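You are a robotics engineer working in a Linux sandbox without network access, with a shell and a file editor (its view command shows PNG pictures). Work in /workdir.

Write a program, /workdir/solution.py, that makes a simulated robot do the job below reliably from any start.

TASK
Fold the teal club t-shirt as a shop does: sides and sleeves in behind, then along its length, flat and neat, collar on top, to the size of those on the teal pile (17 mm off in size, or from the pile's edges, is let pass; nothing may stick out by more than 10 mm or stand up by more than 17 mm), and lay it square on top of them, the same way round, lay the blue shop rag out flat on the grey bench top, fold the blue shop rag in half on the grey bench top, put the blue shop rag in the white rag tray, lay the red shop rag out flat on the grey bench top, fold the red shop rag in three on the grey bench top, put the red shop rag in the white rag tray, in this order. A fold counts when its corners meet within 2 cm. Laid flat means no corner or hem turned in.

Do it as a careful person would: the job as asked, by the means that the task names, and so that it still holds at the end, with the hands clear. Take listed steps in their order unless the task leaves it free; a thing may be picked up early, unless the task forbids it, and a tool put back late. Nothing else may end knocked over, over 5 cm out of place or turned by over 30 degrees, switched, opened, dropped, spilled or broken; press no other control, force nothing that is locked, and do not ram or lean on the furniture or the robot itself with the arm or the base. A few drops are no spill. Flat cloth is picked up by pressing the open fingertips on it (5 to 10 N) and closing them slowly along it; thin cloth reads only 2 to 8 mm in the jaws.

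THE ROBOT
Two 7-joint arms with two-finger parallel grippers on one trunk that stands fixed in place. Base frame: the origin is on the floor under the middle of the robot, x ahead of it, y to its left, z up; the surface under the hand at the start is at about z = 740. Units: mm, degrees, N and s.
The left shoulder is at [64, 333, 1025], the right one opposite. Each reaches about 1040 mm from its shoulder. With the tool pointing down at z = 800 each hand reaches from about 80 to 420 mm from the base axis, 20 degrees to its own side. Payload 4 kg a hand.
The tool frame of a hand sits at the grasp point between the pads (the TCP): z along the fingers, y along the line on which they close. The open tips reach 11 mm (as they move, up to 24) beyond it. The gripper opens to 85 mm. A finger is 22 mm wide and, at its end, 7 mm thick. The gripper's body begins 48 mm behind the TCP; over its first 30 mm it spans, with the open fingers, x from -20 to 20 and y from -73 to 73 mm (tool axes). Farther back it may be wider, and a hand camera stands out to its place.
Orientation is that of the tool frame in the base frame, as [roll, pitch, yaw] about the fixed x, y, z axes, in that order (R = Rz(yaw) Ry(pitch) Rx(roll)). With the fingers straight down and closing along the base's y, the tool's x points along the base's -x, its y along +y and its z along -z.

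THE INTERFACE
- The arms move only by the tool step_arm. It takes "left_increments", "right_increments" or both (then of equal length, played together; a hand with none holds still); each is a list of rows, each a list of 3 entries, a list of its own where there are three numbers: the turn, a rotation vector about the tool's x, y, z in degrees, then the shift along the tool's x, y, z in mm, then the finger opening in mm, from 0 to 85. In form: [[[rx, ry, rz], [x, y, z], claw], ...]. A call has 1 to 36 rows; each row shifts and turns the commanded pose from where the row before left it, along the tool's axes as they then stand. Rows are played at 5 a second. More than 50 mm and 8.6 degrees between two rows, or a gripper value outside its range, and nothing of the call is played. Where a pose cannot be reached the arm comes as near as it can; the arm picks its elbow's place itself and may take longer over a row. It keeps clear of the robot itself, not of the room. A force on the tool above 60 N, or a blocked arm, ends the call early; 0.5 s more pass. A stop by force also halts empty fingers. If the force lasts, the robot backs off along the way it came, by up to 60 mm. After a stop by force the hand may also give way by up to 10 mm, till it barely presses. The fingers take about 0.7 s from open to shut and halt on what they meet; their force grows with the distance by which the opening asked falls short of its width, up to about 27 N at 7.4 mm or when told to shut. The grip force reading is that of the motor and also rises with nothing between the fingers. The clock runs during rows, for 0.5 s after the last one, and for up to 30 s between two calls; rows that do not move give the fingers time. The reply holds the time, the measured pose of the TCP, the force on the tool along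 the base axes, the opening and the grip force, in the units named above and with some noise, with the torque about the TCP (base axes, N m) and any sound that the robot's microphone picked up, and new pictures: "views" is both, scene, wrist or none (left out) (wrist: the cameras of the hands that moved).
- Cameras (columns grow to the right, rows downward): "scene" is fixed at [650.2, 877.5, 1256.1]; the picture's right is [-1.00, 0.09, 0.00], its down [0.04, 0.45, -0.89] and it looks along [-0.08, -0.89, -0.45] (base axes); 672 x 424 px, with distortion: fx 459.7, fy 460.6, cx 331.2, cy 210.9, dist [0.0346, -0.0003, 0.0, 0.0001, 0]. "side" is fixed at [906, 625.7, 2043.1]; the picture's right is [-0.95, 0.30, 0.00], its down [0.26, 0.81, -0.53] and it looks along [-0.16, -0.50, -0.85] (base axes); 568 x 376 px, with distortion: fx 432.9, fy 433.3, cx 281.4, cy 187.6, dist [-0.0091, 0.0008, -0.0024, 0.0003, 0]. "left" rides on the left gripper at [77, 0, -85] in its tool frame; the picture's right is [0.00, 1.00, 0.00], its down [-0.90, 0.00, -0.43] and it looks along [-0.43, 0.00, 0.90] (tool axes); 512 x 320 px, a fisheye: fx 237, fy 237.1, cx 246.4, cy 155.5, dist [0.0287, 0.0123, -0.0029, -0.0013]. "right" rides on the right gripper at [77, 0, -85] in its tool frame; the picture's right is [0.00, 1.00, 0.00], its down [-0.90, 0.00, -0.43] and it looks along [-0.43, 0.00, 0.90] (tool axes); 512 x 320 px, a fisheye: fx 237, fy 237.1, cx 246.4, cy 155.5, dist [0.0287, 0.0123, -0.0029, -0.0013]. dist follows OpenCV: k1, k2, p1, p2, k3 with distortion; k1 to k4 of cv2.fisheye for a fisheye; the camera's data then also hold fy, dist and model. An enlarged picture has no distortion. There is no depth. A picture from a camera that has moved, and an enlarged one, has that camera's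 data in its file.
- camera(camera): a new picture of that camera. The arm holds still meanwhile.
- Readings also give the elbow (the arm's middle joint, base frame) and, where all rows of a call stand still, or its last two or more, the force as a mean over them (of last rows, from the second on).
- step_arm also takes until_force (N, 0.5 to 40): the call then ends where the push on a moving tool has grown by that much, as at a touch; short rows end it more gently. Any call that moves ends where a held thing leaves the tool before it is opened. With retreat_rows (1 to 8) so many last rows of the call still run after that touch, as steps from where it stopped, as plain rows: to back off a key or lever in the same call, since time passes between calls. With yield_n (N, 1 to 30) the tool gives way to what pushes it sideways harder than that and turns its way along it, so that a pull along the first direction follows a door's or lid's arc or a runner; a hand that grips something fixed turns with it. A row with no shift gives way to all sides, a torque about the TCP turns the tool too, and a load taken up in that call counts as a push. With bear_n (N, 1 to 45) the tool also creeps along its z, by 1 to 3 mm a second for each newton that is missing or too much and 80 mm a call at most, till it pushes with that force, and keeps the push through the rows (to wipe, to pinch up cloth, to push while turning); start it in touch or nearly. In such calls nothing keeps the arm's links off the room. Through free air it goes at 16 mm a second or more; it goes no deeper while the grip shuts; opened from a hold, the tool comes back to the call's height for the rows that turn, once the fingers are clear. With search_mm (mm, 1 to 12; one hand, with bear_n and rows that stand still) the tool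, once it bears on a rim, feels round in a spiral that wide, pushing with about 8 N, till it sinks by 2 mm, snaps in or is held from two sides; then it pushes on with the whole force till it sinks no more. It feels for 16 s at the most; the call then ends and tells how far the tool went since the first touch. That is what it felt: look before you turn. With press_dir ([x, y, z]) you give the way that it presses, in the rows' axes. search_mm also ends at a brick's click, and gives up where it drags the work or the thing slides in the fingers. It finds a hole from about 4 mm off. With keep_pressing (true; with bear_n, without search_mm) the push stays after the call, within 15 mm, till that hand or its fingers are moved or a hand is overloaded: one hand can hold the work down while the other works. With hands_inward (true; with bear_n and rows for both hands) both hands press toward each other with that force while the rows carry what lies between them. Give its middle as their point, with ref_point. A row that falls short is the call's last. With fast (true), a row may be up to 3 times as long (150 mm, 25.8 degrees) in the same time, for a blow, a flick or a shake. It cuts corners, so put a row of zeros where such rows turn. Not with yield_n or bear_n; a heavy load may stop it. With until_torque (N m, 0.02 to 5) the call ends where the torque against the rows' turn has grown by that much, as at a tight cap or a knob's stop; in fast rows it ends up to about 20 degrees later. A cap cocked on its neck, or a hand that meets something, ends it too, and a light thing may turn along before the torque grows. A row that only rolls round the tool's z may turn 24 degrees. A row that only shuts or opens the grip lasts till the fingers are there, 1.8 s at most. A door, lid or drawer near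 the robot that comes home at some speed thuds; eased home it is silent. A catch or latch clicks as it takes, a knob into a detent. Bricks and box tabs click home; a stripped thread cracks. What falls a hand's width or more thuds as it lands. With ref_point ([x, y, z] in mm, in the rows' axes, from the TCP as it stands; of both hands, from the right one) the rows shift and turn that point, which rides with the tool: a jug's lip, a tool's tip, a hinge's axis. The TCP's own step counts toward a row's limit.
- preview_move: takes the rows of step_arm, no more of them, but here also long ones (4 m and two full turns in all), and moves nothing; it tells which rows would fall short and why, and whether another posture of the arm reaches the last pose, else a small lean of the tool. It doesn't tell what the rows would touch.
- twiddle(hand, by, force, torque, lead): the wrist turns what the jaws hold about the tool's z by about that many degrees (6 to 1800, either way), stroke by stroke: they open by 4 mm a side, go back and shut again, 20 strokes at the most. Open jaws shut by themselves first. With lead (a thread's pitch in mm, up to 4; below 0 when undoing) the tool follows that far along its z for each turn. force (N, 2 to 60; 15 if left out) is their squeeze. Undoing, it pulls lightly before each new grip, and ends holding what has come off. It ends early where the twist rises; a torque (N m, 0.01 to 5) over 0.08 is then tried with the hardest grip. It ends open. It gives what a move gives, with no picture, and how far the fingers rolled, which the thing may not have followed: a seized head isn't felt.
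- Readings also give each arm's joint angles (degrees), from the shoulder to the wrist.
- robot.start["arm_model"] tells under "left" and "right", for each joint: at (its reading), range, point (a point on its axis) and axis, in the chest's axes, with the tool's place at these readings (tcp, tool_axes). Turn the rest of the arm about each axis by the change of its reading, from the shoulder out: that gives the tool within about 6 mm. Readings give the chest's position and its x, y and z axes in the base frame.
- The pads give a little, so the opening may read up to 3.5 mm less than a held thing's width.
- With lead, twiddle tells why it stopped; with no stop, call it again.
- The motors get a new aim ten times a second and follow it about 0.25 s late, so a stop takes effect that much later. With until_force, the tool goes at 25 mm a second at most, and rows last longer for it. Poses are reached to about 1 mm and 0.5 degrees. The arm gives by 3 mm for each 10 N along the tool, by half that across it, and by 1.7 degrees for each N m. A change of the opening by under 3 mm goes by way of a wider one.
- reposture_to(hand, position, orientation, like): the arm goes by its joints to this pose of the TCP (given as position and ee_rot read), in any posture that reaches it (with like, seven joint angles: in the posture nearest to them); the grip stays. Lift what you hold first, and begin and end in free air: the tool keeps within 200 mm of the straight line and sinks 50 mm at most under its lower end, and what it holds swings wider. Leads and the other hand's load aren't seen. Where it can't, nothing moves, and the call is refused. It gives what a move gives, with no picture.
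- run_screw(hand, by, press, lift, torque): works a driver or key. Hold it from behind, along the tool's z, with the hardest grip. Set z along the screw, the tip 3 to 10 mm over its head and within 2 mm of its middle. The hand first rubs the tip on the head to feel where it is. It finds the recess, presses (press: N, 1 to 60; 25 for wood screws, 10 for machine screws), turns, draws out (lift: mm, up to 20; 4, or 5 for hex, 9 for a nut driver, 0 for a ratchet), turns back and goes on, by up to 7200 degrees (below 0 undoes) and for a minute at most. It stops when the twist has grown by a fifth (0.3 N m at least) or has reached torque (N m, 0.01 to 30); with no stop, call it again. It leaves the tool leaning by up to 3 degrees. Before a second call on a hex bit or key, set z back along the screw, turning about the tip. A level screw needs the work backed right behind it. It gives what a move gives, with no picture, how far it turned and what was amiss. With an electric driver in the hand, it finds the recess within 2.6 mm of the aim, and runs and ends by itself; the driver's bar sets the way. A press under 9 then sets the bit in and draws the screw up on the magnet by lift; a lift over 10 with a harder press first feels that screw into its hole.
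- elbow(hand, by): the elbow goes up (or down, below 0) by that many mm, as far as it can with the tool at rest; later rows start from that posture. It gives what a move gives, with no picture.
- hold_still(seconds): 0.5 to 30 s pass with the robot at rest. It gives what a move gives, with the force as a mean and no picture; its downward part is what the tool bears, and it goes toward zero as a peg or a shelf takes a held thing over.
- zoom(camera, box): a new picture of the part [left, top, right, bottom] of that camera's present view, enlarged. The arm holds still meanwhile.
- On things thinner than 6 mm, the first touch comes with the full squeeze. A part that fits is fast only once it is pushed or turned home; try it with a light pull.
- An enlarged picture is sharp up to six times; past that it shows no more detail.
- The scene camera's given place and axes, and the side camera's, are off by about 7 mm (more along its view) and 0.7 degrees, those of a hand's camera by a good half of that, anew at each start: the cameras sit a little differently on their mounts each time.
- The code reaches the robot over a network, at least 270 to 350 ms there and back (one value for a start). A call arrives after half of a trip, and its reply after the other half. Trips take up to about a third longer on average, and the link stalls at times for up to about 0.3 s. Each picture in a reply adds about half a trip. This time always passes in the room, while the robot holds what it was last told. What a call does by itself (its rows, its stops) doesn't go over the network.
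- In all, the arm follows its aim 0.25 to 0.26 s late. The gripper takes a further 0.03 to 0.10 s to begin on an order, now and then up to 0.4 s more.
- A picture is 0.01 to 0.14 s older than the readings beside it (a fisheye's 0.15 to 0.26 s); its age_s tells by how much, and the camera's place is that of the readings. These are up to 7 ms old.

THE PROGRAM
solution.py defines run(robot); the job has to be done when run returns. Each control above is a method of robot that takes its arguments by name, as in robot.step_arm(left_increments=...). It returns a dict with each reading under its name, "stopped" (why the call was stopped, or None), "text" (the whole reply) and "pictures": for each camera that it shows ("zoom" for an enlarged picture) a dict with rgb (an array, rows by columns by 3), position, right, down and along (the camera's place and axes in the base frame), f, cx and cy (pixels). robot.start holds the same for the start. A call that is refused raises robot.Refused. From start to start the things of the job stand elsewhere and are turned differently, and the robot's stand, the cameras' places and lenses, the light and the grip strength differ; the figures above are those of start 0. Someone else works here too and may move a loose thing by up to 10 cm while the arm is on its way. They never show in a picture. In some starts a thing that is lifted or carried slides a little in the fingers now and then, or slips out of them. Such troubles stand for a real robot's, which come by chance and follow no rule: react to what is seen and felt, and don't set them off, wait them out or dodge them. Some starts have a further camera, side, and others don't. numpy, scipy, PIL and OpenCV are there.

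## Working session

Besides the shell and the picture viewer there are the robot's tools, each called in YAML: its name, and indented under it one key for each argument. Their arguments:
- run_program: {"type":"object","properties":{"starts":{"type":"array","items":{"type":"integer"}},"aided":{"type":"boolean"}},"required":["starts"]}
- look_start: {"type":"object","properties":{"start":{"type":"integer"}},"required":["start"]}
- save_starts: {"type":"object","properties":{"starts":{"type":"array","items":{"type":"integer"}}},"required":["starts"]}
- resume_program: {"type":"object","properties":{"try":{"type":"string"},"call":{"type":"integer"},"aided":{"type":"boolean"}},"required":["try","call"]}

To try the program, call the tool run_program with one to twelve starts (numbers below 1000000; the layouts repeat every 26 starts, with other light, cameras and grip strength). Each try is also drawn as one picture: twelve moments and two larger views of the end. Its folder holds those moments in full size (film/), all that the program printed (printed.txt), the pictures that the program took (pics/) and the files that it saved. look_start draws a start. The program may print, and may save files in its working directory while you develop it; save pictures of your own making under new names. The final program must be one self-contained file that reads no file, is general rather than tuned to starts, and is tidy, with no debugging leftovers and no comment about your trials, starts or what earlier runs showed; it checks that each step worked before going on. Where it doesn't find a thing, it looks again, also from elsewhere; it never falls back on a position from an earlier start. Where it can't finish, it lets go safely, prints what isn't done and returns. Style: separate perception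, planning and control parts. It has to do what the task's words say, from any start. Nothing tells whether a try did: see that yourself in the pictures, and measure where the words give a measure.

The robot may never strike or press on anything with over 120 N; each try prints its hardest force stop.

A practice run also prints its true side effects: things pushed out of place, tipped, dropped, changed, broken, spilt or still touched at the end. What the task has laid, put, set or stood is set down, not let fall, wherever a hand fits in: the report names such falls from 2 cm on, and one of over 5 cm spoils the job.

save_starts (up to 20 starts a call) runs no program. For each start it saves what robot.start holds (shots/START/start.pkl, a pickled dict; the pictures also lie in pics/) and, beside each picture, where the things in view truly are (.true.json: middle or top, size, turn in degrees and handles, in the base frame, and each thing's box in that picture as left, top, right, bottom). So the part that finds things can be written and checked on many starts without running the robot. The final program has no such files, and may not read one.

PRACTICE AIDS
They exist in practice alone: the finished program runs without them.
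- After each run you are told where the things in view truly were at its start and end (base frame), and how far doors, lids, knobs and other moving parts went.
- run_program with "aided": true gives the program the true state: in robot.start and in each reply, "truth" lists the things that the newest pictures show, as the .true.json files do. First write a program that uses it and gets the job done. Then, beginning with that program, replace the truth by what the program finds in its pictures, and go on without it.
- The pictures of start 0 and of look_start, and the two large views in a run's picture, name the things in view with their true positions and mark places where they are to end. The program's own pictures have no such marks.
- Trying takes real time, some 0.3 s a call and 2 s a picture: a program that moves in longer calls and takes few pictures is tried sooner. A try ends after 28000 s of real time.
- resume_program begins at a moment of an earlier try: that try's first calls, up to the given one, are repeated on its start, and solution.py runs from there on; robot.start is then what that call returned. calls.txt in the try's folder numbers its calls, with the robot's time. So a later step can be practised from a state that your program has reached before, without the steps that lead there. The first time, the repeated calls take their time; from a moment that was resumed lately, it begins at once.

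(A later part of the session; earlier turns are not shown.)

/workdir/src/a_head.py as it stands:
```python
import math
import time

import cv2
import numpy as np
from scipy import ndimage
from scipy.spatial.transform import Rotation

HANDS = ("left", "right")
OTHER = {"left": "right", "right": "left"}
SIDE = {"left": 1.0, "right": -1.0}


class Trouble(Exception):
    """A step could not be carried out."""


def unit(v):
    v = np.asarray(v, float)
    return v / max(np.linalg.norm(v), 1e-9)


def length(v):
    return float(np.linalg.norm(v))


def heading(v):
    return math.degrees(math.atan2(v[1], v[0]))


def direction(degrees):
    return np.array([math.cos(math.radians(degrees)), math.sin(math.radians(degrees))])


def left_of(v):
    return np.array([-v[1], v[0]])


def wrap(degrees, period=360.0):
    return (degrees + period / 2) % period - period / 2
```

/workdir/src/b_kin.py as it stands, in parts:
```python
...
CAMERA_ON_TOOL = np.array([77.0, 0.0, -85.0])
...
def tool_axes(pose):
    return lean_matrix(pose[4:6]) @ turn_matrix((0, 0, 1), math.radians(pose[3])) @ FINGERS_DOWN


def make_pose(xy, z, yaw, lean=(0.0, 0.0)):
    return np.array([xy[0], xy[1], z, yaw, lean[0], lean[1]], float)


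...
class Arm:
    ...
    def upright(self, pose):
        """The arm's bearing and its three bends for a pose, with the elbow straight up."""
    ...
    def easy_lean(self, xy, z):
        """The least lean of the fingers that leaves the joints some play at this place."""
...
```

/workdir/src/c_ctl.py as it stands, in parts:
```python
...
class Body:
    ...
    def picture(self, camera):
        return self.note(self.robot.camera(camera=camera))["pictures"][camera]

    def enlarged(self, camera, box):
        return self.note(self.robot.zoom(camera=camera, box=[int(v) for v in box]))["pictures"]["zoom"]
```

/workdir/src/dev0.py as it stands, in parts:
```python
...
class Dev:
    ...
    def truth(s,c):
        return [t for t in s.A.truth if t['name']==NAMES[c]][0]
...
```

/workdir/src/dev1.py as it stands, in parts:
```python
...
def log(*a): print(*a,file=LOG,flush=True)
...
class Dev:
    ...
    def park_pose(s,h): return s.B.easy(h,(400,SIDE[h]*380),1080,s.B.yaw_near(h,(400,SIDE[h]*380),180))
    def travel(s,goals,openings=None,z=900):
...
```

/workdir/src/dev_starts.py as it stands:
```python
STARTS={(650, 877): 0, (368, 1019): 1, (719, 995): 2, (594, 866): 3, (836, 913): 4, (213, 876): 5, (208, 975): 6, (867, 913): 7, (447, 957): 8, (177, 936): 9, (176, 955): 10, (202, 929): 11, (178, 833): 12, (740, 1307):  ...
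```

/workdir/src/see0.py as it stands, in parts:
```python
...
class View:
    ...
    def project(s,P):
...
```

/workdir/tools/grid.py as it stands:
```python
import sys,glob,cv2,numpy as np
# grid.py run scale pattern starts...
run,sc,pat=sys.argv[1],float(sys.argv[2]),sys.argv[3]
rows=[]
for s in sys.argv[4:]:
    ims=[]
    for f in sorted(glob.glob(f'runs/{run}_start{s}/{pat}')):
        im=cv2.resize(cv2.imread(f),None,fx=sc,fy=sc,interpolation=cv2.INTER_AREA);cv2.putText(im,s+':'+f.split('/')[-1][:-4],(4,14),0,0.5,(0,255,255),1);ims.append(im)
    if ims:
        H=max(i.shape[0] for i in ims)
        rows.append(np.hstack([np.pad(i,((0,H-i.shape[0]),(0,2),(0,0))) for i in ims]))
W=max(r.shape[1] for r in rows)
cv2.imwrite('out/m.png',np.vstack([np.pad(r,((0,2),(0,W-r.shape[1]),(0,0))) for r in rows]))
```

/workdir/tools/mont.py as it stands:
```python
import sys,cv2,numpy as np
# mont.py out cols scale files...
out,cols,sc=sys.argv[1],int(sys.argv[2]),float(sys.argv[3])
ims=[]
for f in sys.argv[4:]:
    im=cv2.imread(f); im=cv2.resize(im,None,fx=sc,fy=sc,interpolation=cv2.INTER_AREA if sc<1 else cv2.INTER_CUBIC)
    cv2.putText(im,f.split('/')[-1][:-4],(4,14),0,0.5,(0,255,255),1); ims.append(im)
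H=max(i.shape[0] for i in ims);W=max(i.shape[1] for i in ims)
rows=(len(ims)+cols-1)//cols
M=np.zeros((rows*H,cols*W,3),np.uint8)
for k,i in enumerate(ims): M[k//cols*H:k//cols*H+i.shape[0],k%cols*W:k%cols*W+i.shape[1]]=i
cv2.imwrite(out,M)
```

run_program:
  starts: [0,2,5,7]
  aided: true

```text
start 0: the program ran to its end; ended at 138 s after 43 calls; force stops 0; side effects: none; picture: runs/007_start0/film.png
truly, at the start (base frame, mm): teal club t-shirt middle [408.0, 25.0, 772.0], its own corners (two of the hem, then the upper outer ends) [[396.0, 103.0, 741.0], [411.0, 32.0, 741.0], [314.0, -33.0, 741.0], [479.0, 86.0, 741.0]], the middle of its top edge [393.0, -61.0, 745.0], 21% lying open; blue shop rag middle [627.0, 401.0, 756.0], its own corners [[677.0, 325.0, 741.0], [665.0, 438.0, 741.0], [523.0, 416.0, 741.0], [551.0, 303.0, 741.0]], 31% lying open; grey bench top top [610.0, -10.0, 740.0], turned -90.0 degrees; white rag tray top [341.0, -432.0, 744.0], turned -89.0 degrees; red shop rag middle [587.0, -444.0, 761.0], its own corners [[574.0, -444.0, 741.0], [520.0, -406.0, 761.0], [517.0, -448.0, 768.0], [705.0, -503.0, 752.0]], 22% lying open; white rag tray middle [341.0, -432.0, 754.0], turned -89.0 degrees
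truly, at the end (base frame, mm): teal club t-shirt middle [581.0, 31.0, 745.0], its own corners (two of the hem, then the upper outer ends) [[788.0, 200.0, 742.0], [795.0, -112.0, 751.0], [507.0, -135.0, 741.0], [520.0, 168.0, 741.0]], the middle of its top edge [383.0, 31.0, 742.0], 90% lying open; blue shop rag middle [627.0, 401.0, 756.0], its own corners [[677.0, 325.0, 741.0], [665.0, 438.0, 741.0], [523.0, 416.0, 741.0], [551.0, 303.0, 741.0]], 31% lying open; grey bench top top [610.0, -10.0, 740.0], turned -90.0 degrees; white rag tray top [341.0, -432.0, 744.0], turned -89.0 degrees; red shop rag middle [587.0, -444.0, 761.0], its own corners [[574.0, -444.0, 741.0], [520.0, -406.0, 761.0], [517.0, -448.0, 768.0], [705.0, -503.0, 752.0]], 22% lying open; white rag tray middle [341.0, -432.0, 754.0], turned -89.0 degrees

start 2: the program ran to its end; ended at 141 s after 44 calls; force stops 1, the hardest at 60 N; side effects: club pile was pushed out of place; picture: runs/007_start2/film.png
truly, at the start (base frame, mm): teal club t-shirt middle [433.0, 114.0, 772.0], its own corners (two of the hem, then the upper outer ends) [[422.0, 192.0, 741.0], [436.0, 121.0, 741.0], [338.0, 57.0, 741.0], [505.0, 174.0, 741.0]], the middle of its top edge [417.0, 28.0, 745.0], 20% lying open; blue shop rag middle [627.0, 501.0, 756.0], its own corners [[677.0, 425.0, 741.0], [665.0, 538.0, 741.0], [523.0, 516.0, 741.0], [551.0, 403.0, 741.0]], 31% lying open; grey bench top top [610.0, 90.0, 740.0], turned -90.0 degrees; white rag tray top [324.0, -340.0, 744.0], turned -93.0 degrees; red shop rag middle [587.0, -344.0, 761.0], its own corners [[574.0, -344.0, 741.0], [520.0, -306.0, 761.0], [517.0, -348.0, 768.0], [705.0, -403.0, 752.0]], 22% lying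 open; white rag tray middle [324.0, -340.0, 754.0], turned -93.0 degrees
truly, at the end (base frame, mm): teal club t-shirt middle [487.0, 138.0, 745.0], its own corners (two of the hem, then the upper outer ends) [[271.0, 297.0, 759.0], [283.0, -10.0, 758.0], [600.0, -70.0, 741.0], [561.0, 328.0, 742.0]], the middle of its top edge [684.0, 145.0, 742.0], 90% lying open; blue shop rag middle [627.0, 501.0, 756.0], its own corners [[678.0, 425.0, 741.0], [665.0, 538.0, 741.0], [523.0, 516.0, 741.0], [551.0, 403.0, 741.0]], 31% lying open; grey bench top top [610.0, 90.0, 740.0], turned -90.0 degrees; white rag tray top [324.0, -340.0, 744.0], turned -93.0 degrees; red shop rag middle [587.0, -344.0, 761.0], its own corners [[574.0, -344.0, 741.0], [520.0, -306.0, 761.0], [517.0, -348.0, 768.0], [705.0, -403.0, 752.0]], 22% lying open; white rag tray middle [324.0, -340.0, 754.0], turned -93.0 degrees

start 5: the program ran to its end; ended at 139 s after 43 calls; force stops 1, the hardest at 60 N; side effects: none; picture: runs/007_start5/film.png
truly, at the start (base frame, mm): teal club t-shirt middle [407.0, 43.0, 772.0], its own corners (two of the hem, then the upper outer ends) [[400.0, 122.0, 741.0], [411.0, 50.0, 741.0], [310.0, -9.0, 741.0], [483.0, 100.0, 741.0]], the middle of its top edge [387.0, -41.0, 745.0], 21% lying open; blue shop rag middle [629.0, 398.0, 758.0], its own corners [[679.0, 325.0, 741.0], [665.0, 438.0, 741.0], [529.0, 420.0, 758.0], [556.0, 297.0, 741.0]], 29% lying open; grey bench top top [610.0, -10.0, 740.0], turned -90.0 degrees; white rag tray top [321.0, -431.0, 744.0], turned -89.0 degrees; red shop rag middle [587.0, -444.0, 761.0], its own corners [[574.0, -444.0, 741.0], [520.0, -406.0, 761.0], [517.0, -448.0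, 768.0], [705.0, -503.0, 752.0]], 22% lying open; white rag tray middle [321.0, -431.0, 754.0], turned -89.0 degrees
truly, at the end (base frame, mm): teal club t-shirt middle [489.0, 21.0, 745.0], its own corners (two of the hem, then the upper outer ends) [[299.0, 191.0, 757.0], [302.0, -113.0, 757.0], [596.0, -223.0, 744.0], [598.0, 238.0, 748.0]], the middle of its top edge [683.0, 15.0, 742.0], 91% lying open; blue shop rag middle [629.0, 398.0, 757.0], its own corners [[679.0, 325.0, 741.0], [665.0, 438.0, 741.0], [527.0, 421.0, 756.0], [556.0, 297.0, 741.0]], 30% lying open; grey bench top top [610.0, -10.0, 740.0], turned -90.0 degrees; white rag tray top [321.0, -431.0, 744.0], turned -89.0 degrees; red shop rag middle [587.0, -444.0, 761.0], its own corners [[574.0, -444.0, 741.0], [520.0, -406.0, 761.0], [517.0, -448.0, 768.0], [705.0, -503.0, 752.0]], 22% lying open; white rag tray middle [321.0, -431.0, 754.0], turned -89.0 degrees

start 7: the program ran to its end; ended at 139 s after 43 calls; force stops 0; side effects: none; picture: runs/007_start7/film.png
truly, at the start (base frame, mm): teal club t-shirt middle [444.0, 90.0, 772.0], its own corners (two of the hem, then the upper outer ends) [[439.0, 169.0, 741.0], [448.0, 97.0, 741.0], [346.0, 40.0, 741.0], [521.0, 146.0, 741.0]], the middle of its top edge [423.0, 6.0, 745.0], 20% lying open; blue shop rag middle [627.0, 451.0, 756.0], its own corners [[677.0, 375.0, 741.0], [665.0, 488.0, 741.0], [523.0, 466.0, 741.0], [551.0, 353.0, 741.0]], 31% lying open; grey bench top top [610.0, 40.0, 740.0], turned -90.0 degrees; white rag tray top [320.0, -361.0, 744.0], turned -90.0 degrees; red shop rag middle [587.0, -394.0, 761.0], its own corners [[574.0, -394.0, 741.0], [520.0, -356.0, 761.0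], [517.0, -398.0, 768.0], [705.0, -453.0, 752.0]], 22% lying open; white rag tray middle [320.0, -361.0, 754.0], turned -90.0 degrees
truly, at the end (base frame, mm): teal club t-shirt middle [579.0, 77.0, 745.0], its own corners (two of the hem, then the upper outer ends) [[787.0, 254.0, 748.0], [798.0, -57.0, 750.0], [524.0, -74.0, 741.0], [511.0, 241.0, 741.0]], the middle of its top edge [381.0, 61.0, 742.0], 89% lying open; blue shop rag middle [627.0, 451.0, 756.0], its own corners [[677.0, 375.0, 741.0], [665.0, 488.0, 741.0], [523.0, 466.0, 741.0], [551.0, 353.0, 741.0]], 31% lying open; grey bench top top [610.0, 40.0, 740.0], turned -90.0 degrees; white rag tray top [323.0, -373.0, 744.0], turned -92.0 degrees; red shop rag middle [587.0, -394.0, 761.0], its own corners [[574.0, -394.0, 741.0], [520.0, -356.0, 761.0], [517.0, -398.0, 768.0], [705.0, -453.0, 752.0]], 22% lying open; white rag tray middle [323.0, -373.0, 754.0], turned -92.0 degrees
```

```bash
cd /workdir; python3 tools/grid.py 007 0.42 'o0[345].png' 0 2 5 7; cp out/m.png out/m1.png; grep -h "60 N\|above" runs/007_start[25]/log.txt | cut -c1-250; grep -oh "{'name': 'folded[^}]*}" runs/007_start[02]/log.txt; grep -E "^T|span" runs/007_start5/log.txt; python3 tools/mont.py out/m2.png 3 1.0 $(ls runs/007_start5/pics/*zoom.png | sed -n '1p;4p') $(ls runs/007_start0/pics/*zoom.png | tail -1); python3 -c "
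import cv2,numpy as np
a=cv2.imread('out/m1.png');b=cv2.imread('out/m2.png');W=max(a.shape[1],b.shape[1])
cv2.imwrite('out/m.png',np.vstack([np.pad(i,((0,0),(0,W-i.shape[1]),(0,0))) for i in (a,b)]))"
```

```text
  #22 step_arm 16  real 15.3 t 74.4 l [444.0, 384.9, 804.7] F[0.5, -1.2, -0.9] w3.7 g28.0 r [444.4, -101.1, 801.3] F[-0.2, 0.8, -2.0] w2.9 g20.0 stopped in row 16 (left hand): the force on the tool passed its limit at 60 N (the readings are from afte
  #21 step_arm 16  real 18.3 t 67.8 l [440.0, 298.1, 804.1] F[0.1, -1.7, 1.0] w3.3 g23.4 r [433.6, -219.7, 792.2] F[-1.0, 0.6, -3.2] w4.1 g27.9 stopped in row 16 (left hand): the force on the tool passed its limit at 60 N (the readings are from after
{'name': 'folded club t-shirt', 'centre': [369.0, 433.0, 771.0], 'size': [189.0, 229.0, 21.0], 'yaw': -77.0, 'tilt': 0, 'foot_top_z': [761.0, 782.0]}
{'name': 'folded club t-shirt', 'centre': [380.0, 445.0, 750.0], 'size': [189.0, 229.0, 21.0], 'yaw': -80.0, 'tilt': 0, 'foot_top_z': [738.0, 762.0]}
{'name': 'folded club t-shirt', 'centre': [370.0, 485.0, 771.0], 'size': [189.0, 229.0, 21.0], 'yaw': -102.0, 'tilt': 0, 'foot_top_z': [761.0, 782.0]}
{'name': 'folded club t-shirt', 'centre': [380.0, 483.0, 750.0], 'size': [189.0, 229.0, 21.0], 'yaw': -104.0, 'tilt': 0, 'foot_top_z': [738.0, 762.0]}
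T first [[520.0, 75.0, 742.0], [464.0, 104.0, 769.0], [502.0, -82.0, 744.0], [575.0, 25.0, 741.0]] [603.0, -44.0, 755.0] 0.27 791.0
T second [[578.0, 209.0, 742.0], [503.0, 38.0, 742.0], [522.0, -274.0, 757.0], [654.0, 100.0, 741.0]] [562.0, -71.0, 742.0] 0.37 784.0
span 516.6097597262177
T two0 [[424.0, 303.0, 747.0], [561.0, 77.0, 742.0], [402.0, -230.0, 751.0], [697.0, 136.0, 749.0]] [603.0, -103.0, 742.0] 0.63 766.0
span 483.9010164657114
T two1 [[621.0, 213.0, 742.0], [614.0, -82.0, 742.0], [325.0, -216.0, 757.0], [325.0, 273.0, 758.0]] [394.0, 27.0, 746.0] 0.72 765.0
span 302.8070945136227
T end [[299.0, 191.0, 757.0], [302.0, -113.0, 757.0], [596.0, -223.0, 744.0], [598.0, 238.0, 748.0]] [683.0, 15.0, 742.0] 0.91 773.0
```

View /workdir/out/m.png

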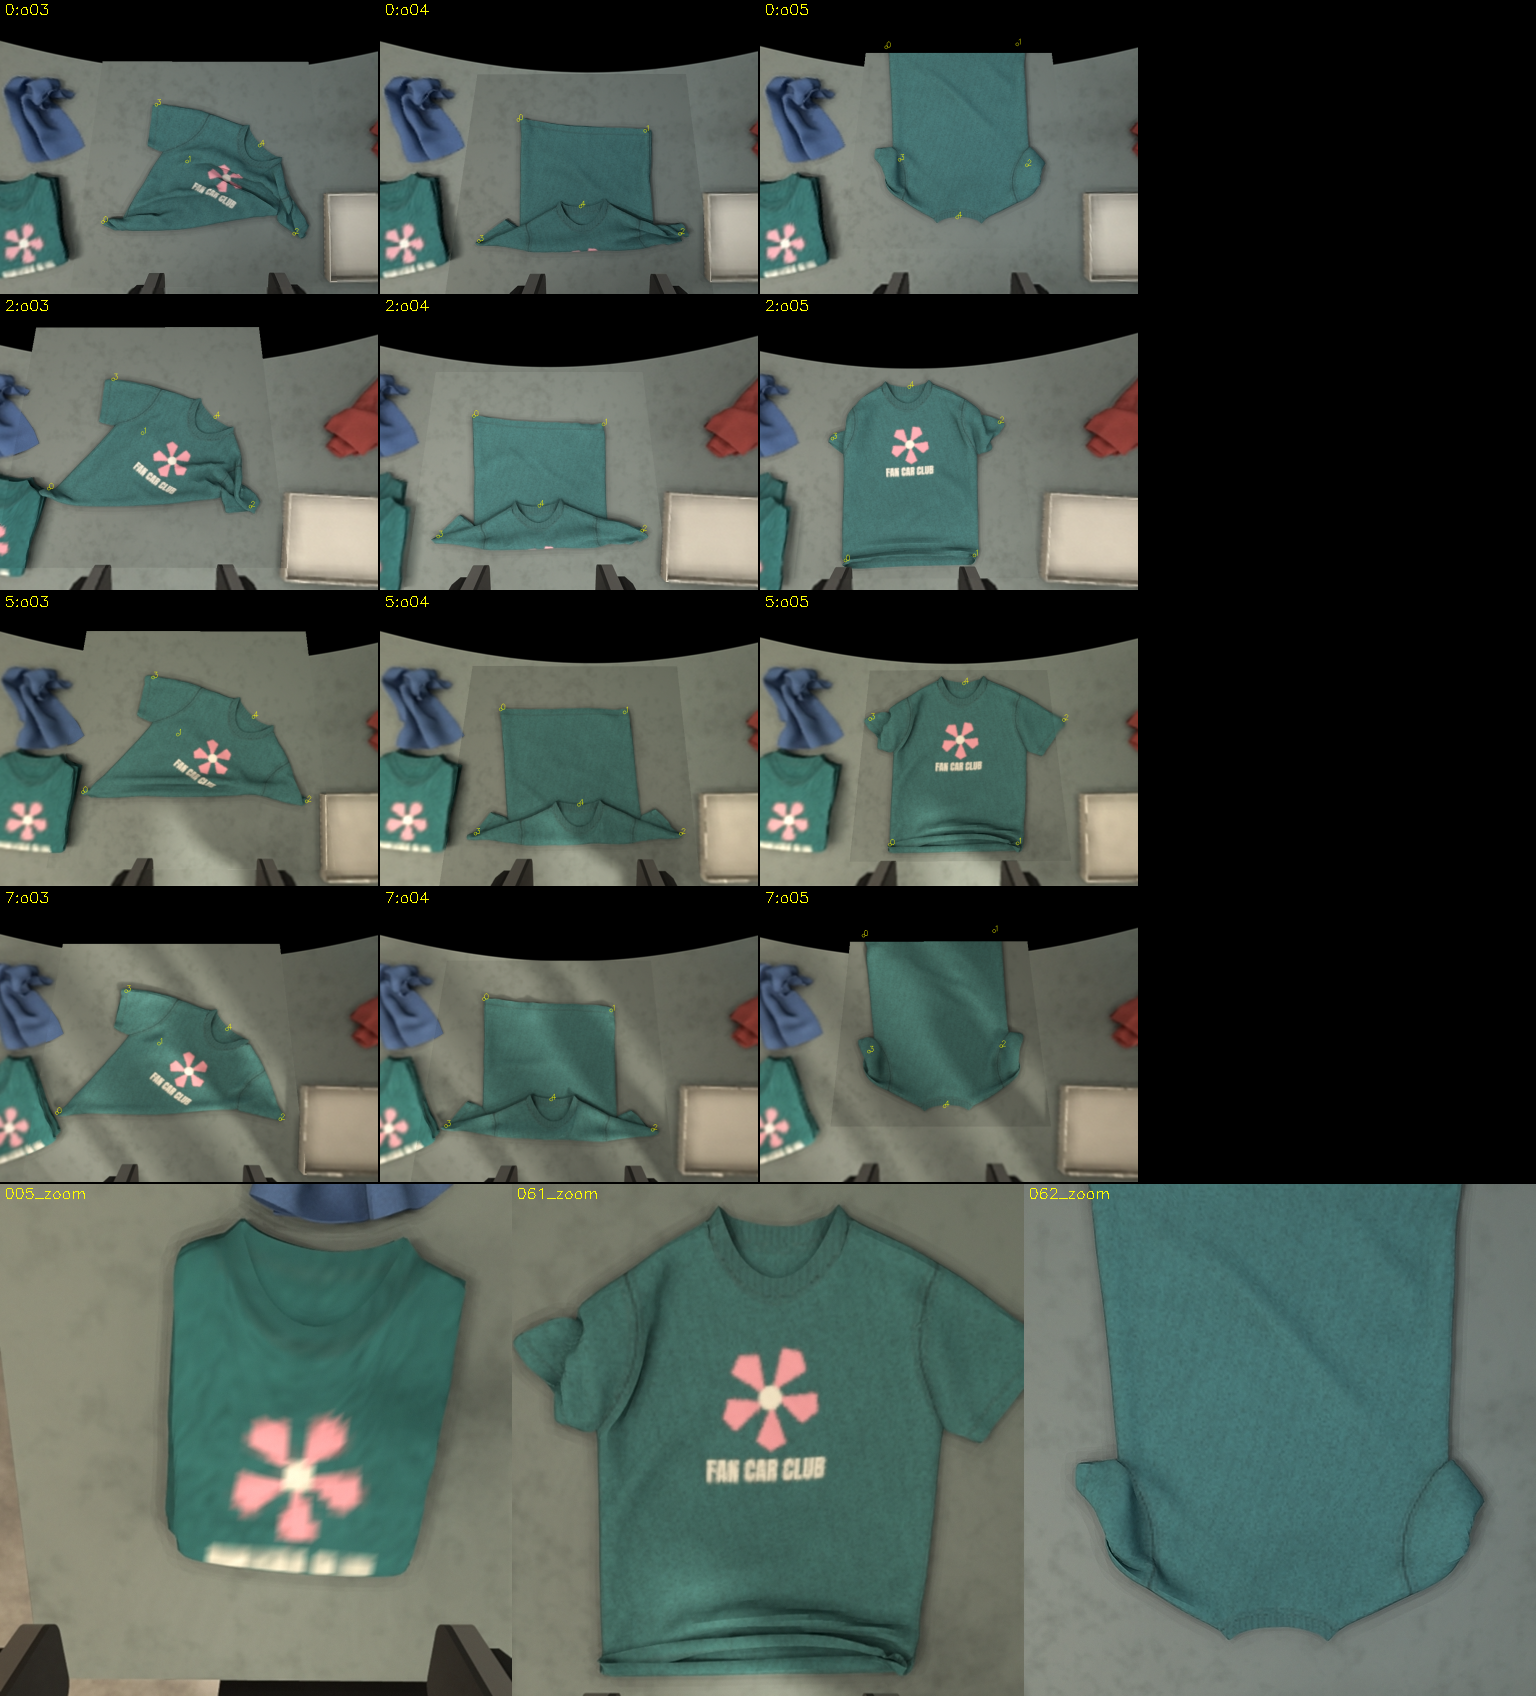

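```bash
cd /workdir; python3 - <<'E'
import re
t0=0
for l in open('runs/007_start7/log.txt'):
    m=re.search(r'#(\d+) (\w+) (\S+).*real ([\d.]+) t ([\d.]+)',l)
    if m:
        t=float(m[5]);print(m[1],m[2][:4],m[3],'B' if 'bear' in l else 'U' if 'until' in l else '','%.1f/%s'%(t-t0,m[4]),end=' | ');t0=t
import cv2,numpy as np
a=cv2.imread('runs/007_start7/o03.png')[150:560,100:700];b=cv2.imread('runs/007_start5/o05.png')[170:640,220:760]
for im,(r0,c0) in ((a,(150,100)),(b,(170,220))):
    for r in range(0,im.shape[0],50): cv2.line(im,(0,r),(6,r),(255,255,255));cv2.putText(im,str(r),(8,r+4),0,0.3,(255,255,255))
    for c in range(0,im.shape[1],50): cv2.line(im,(c,0),(c,6),(255,255,255));cv2.putText(im,str(c),(c-8,16),0,0.3,(255,255,255))
cv2.imwrite('out/m.png',cv2.resize(np.hstack([np.pad(a,((0,60),(0,0),(0,0))),b]),None,fx=1.4,fy=1.4))
for im in (a,b):
    f=im.astype(float)+4;m=(np.log(f[...,2]/f[...,1])<-0.42).astype(np.uint8)
    c=max(cv2.findContours(m,cv2.RETR_EXTERNAL,cv2.CHAIN_APPROX_NONE)[0],key=cv2.contourArea);print('\n',cv2.approxPolyDP(c,3,True)[:,0].tolist())
E
```

```text
1 step 25  5.8/3.5 | 2 step 5  1.8/1.4 | 5 step 13  4.9/4.4 | 6 step 1  2.7/14.5 | 7 step 22  5.2/28.1 | 8 step 10  2.9/18.6 | 10 step 7  3.0/12.5 | 11 step 8  2.6/2.8 | 12 step 15  4.6/4.1 | 13 step 12 B 8.5/37.7 | 14 step 34  7.7/42.9 | 15 step 7  2.4/10.4 | 17 step 15  4.7/15.5 | 18 step 12 B 5.0/16.8 | 19 step 9  2.8/13.2 | 20 step 23 U 2.9/14.5 | 21 step 16  4.1/20.2 | 22 step 7  2.3/9.1 | 23 step 14  3.6/2.2 | 26 step 13  5.2/3.0 | 27 step 12 B 5.2/19.4 | 28 step 11  3.3/15.5 | 29 step 23 U 2.7/10.5 | 30 step 20  4.9/20.4 | 31 step 7  2.2/7.7 | 32 step 15  3.9/2.2 | 35 step 16  5.8/3.6 | 36 step 12 B 9.0/32.5 | 37 step 11  3.8/15.0 | 38 step 23 U 2.4/7.1 | 39 step 21  5.1/18.3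 | 40 step 7  3.0/6.3 | 41 step 15  3.9/2.2 | 
 [[572, 395], [548, 347], [547, 331], [532, 295], [501, 315], [487, 337], [478, 339], [480, 342], [471, 350], [461, 344], [474, 330], [467, 328], [480, 322], [487, 302], [492, 303], [497, 292], [521, 277], [515, 259], [501, 248], [502, 241], [492, 229], [489, 240], [487, 231], [484, 234], [481, 228], [463, 237], [460, 245], [457, 237], [442, 241], [424, 237], [421, 244], [410, 234], [404, 238], [380, 202], [382, 177], [378, 173], [382, 169], [383, 174], [383, 161], [394, 142], [336, 123], [322, 132], [318, 142], [323, 147], [311, 147], [280, 181], [204, 211], [122, 304], [39, 386], [42, 390], [47, 386], [52, 389], [87, 385], [94, 376], [98, 377], [96, 383], [127, 383], [130, 373], [137, 374], [139, 383], [151, 377], [154, 384], [179, 384], [182, 377], [182, 384], [201, 381], [202, 385], [211, 385], [209, 382], [218, 375], [220, 379], [215, 383], [224, 385], [225, 378], [232, 380], [231, 385], [237, 379], [255, 386], [258, 379], [264, 386], [278, 385], [278, 381], [281, 385], [325, 382], [334, 370], [338, 376], [335, 381], [338, 377], [362, 378], [364, 373], [371, 377], [366, 374], [369, 370], [374, 377], [390, 372], [434, 374], [437, 368], [453, 374], [461, 372], [463, 361], [467, 363], [470, 359], [475, 378], [484, 377], [488, 382], [496, 380], [560, 398]]

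 [[151, 69], [140, 78], [138, 87], [148, 97], [141, 114], [146, 118], [142, 125], [143, 120], [148, 120], [138, 165], [125, 189], [115, 192], [115, 198], [119, 197], [101, 217], [104, 234], [100, 238], [103, 239], [94, 349], [99, 354], [93, 357], [92, 404], [96, 407], [92, 410], [93, 418], [97, 418], [92, 428], [96, 429], [99, 420], [102, 428], [86, 436], [102, 438], [90, 439], [92, 446], [131, 446], [127, 442], [131, 439], [127, 442], [116, 438], [120, 437], [119, 432], [114, 434], [118, 430], [116, 425], [108, 429], [106, 425], [153, 415], [154, 420], [135, 421], [131, 428], [127, 422], [119, 424], [125, 428], [124, 436], [147, 438], [143, 443], [134, 439], [139, 446], [149, 442], [155, 447], [164, 443], [168, 447], [204, 447], [216, 442], [220, 446], [347, 441], [349, 437], [356, 442], [377, 436], [382, 440], [377, 442], [398, 446], [402, 433], [393, 425], [399, 419], [393, 423], [389, 416], [400, 414], [403, 419], [405, 410], [401, 385], [407, 350], [403, 328], [408, 318], [403, 308], [409, 308], [405, 293], [410, 276], [404, 258], [410, 256], [407, 237], [411, 224], [411, 207], [406, 200], [411, 199], [415, 205], [400, 190], [394, 170], [387, 168], [385, 163], [389, 161], [385, 159], [389, 157], [384, 157], [386, 149], [378, 133], [383, 126], [379, 124], [382, 113], [389, 108], [385, 108], [387, 97], [382, 105], [381, 96], [394, 83], [392, 78], [390, 86], [386, 85], [388, 74], [395, 74], [331, 46], [324, 49], [315, 63], [318, 66], [297, 90], [280, 102], [251, 111], [251, 105], [227, 95], [214, 77], [204, 71], [207, 67], [198, 45]]
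```

View /workdir/out/m.png

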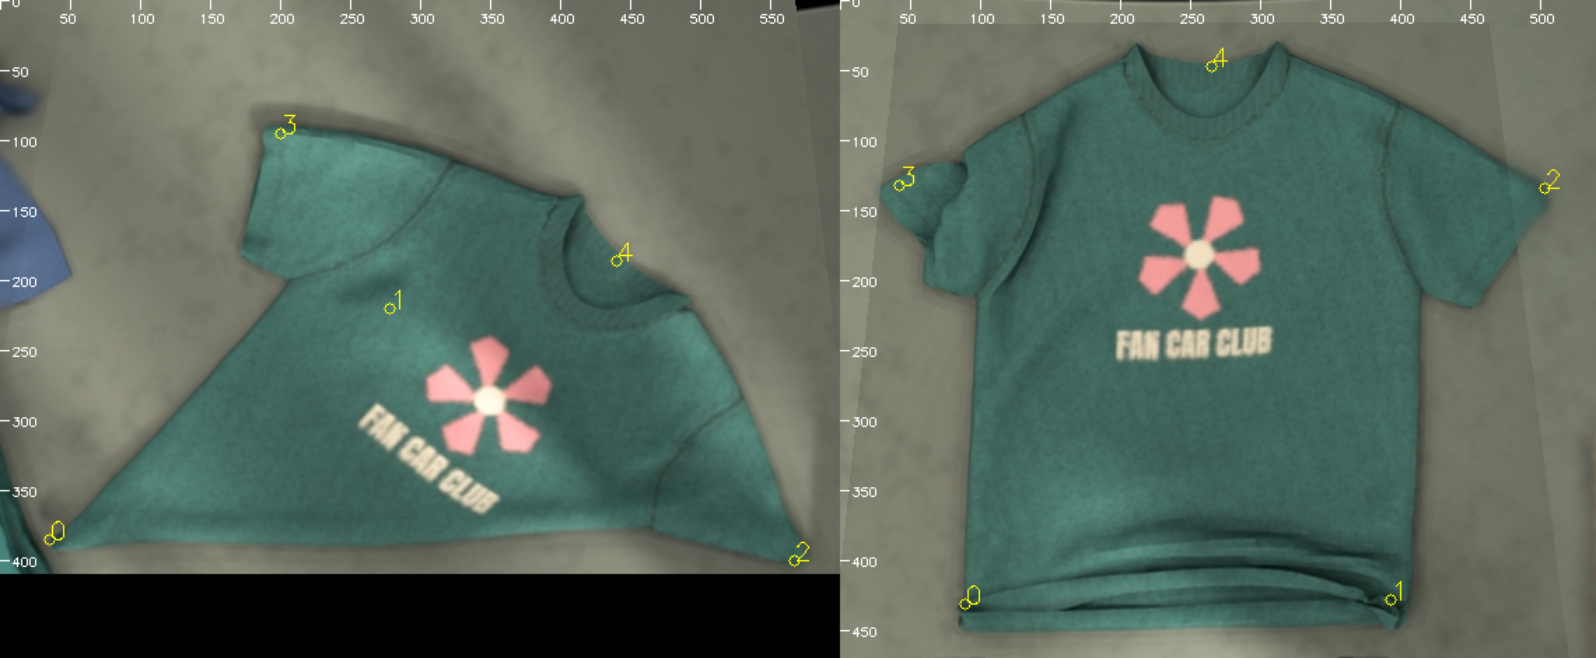

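```bash
cd /workdir; cat > exp/e6.py <<'E'
def cam_pose(B,h,xy,height,yaw=None):
    arm=B.arms[h]
    yaw=180 if yaw is None else yaw
    lean=-10*direction(yaw)
    for _ in range(3):
        p=make_pose(xy,0,yaw,lean);p[:3]=np.array([xy[0],xy[1],B.bench+height])-tool_axes(p)@CAMERA_ON_TOOL
        _,_,_,bend,span=arm.upright(p)
        if bend<108 and 260<span<715: break
        e=arm.easy_lean(p[:2],p[2]);out=unit(p[:2]-arm.shoulder[:2])
        lean=lean+out*((e-lean)@out)
    return p
def main(robot):
    D=Dev(robot);B=D.B;pics=[]
    B.y_range[0]=-490
    D.travel({h:D.park_pose(h) for h in HANDS},z=1000)
    for h in HANDS:
        sg=SIDE[h]
        L=[((480,-330 if h=='right' else 480),540,180),((520,sg*80),540,180),((600,sg*150),480,180+sg*-80),((640,sg*150),260,180-sg*100),((640,sg*130),260,180+sg*60),((660,sg*150),260,180)]
        for xy,z,yaw in L:
            D.travel({h:cam_pose(B,h,xy,z,yaw)});pics.append((h,'cal',B.picture(h)))
        if h=='left':
            c=D.r.truth.get('folded club t-shirt',{'centre':[380,450+D.off]})['centre']
            for dx,dy in ((0,0),(20,-140)):
                D.travel({h:cam_pose(B,h,(c[0]+dx+40,c[1]+dy),480)});v=View(B.picture(h))
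                tr=[t for t in B.reply['truth'] if t['name'].startswith('folded')]
                uv=v.project([c[0],c[1],780]);pics.append((h,'pile',B.enlarged(h,[uv[0]-90,max(0,uv[1]-90),uv[0]+90,uv[1]+90])))
        else:
            c=D.r.truth['white rag tray']['centre']
            D.travel({h:cam_pose(B,h,(c[0]+50,max(c[1],-380)),480)});pics.append((h,'tray',B.picture(h)))
        D.travel({h:D.park_pose(h)})
    pickle.dump(dict(pics=pics,truth=D.r.truth,pile=tr),open('data.pkl','wb'))
E
cat src/a_head.py src/b_kin.py src/c_ctl.py src/see0.py src/dev_starts.py src/dev1.py exp/e6.py > solution.py; python3 -c "import solution"; rm -f log.txt
```

```text
(no output)
```

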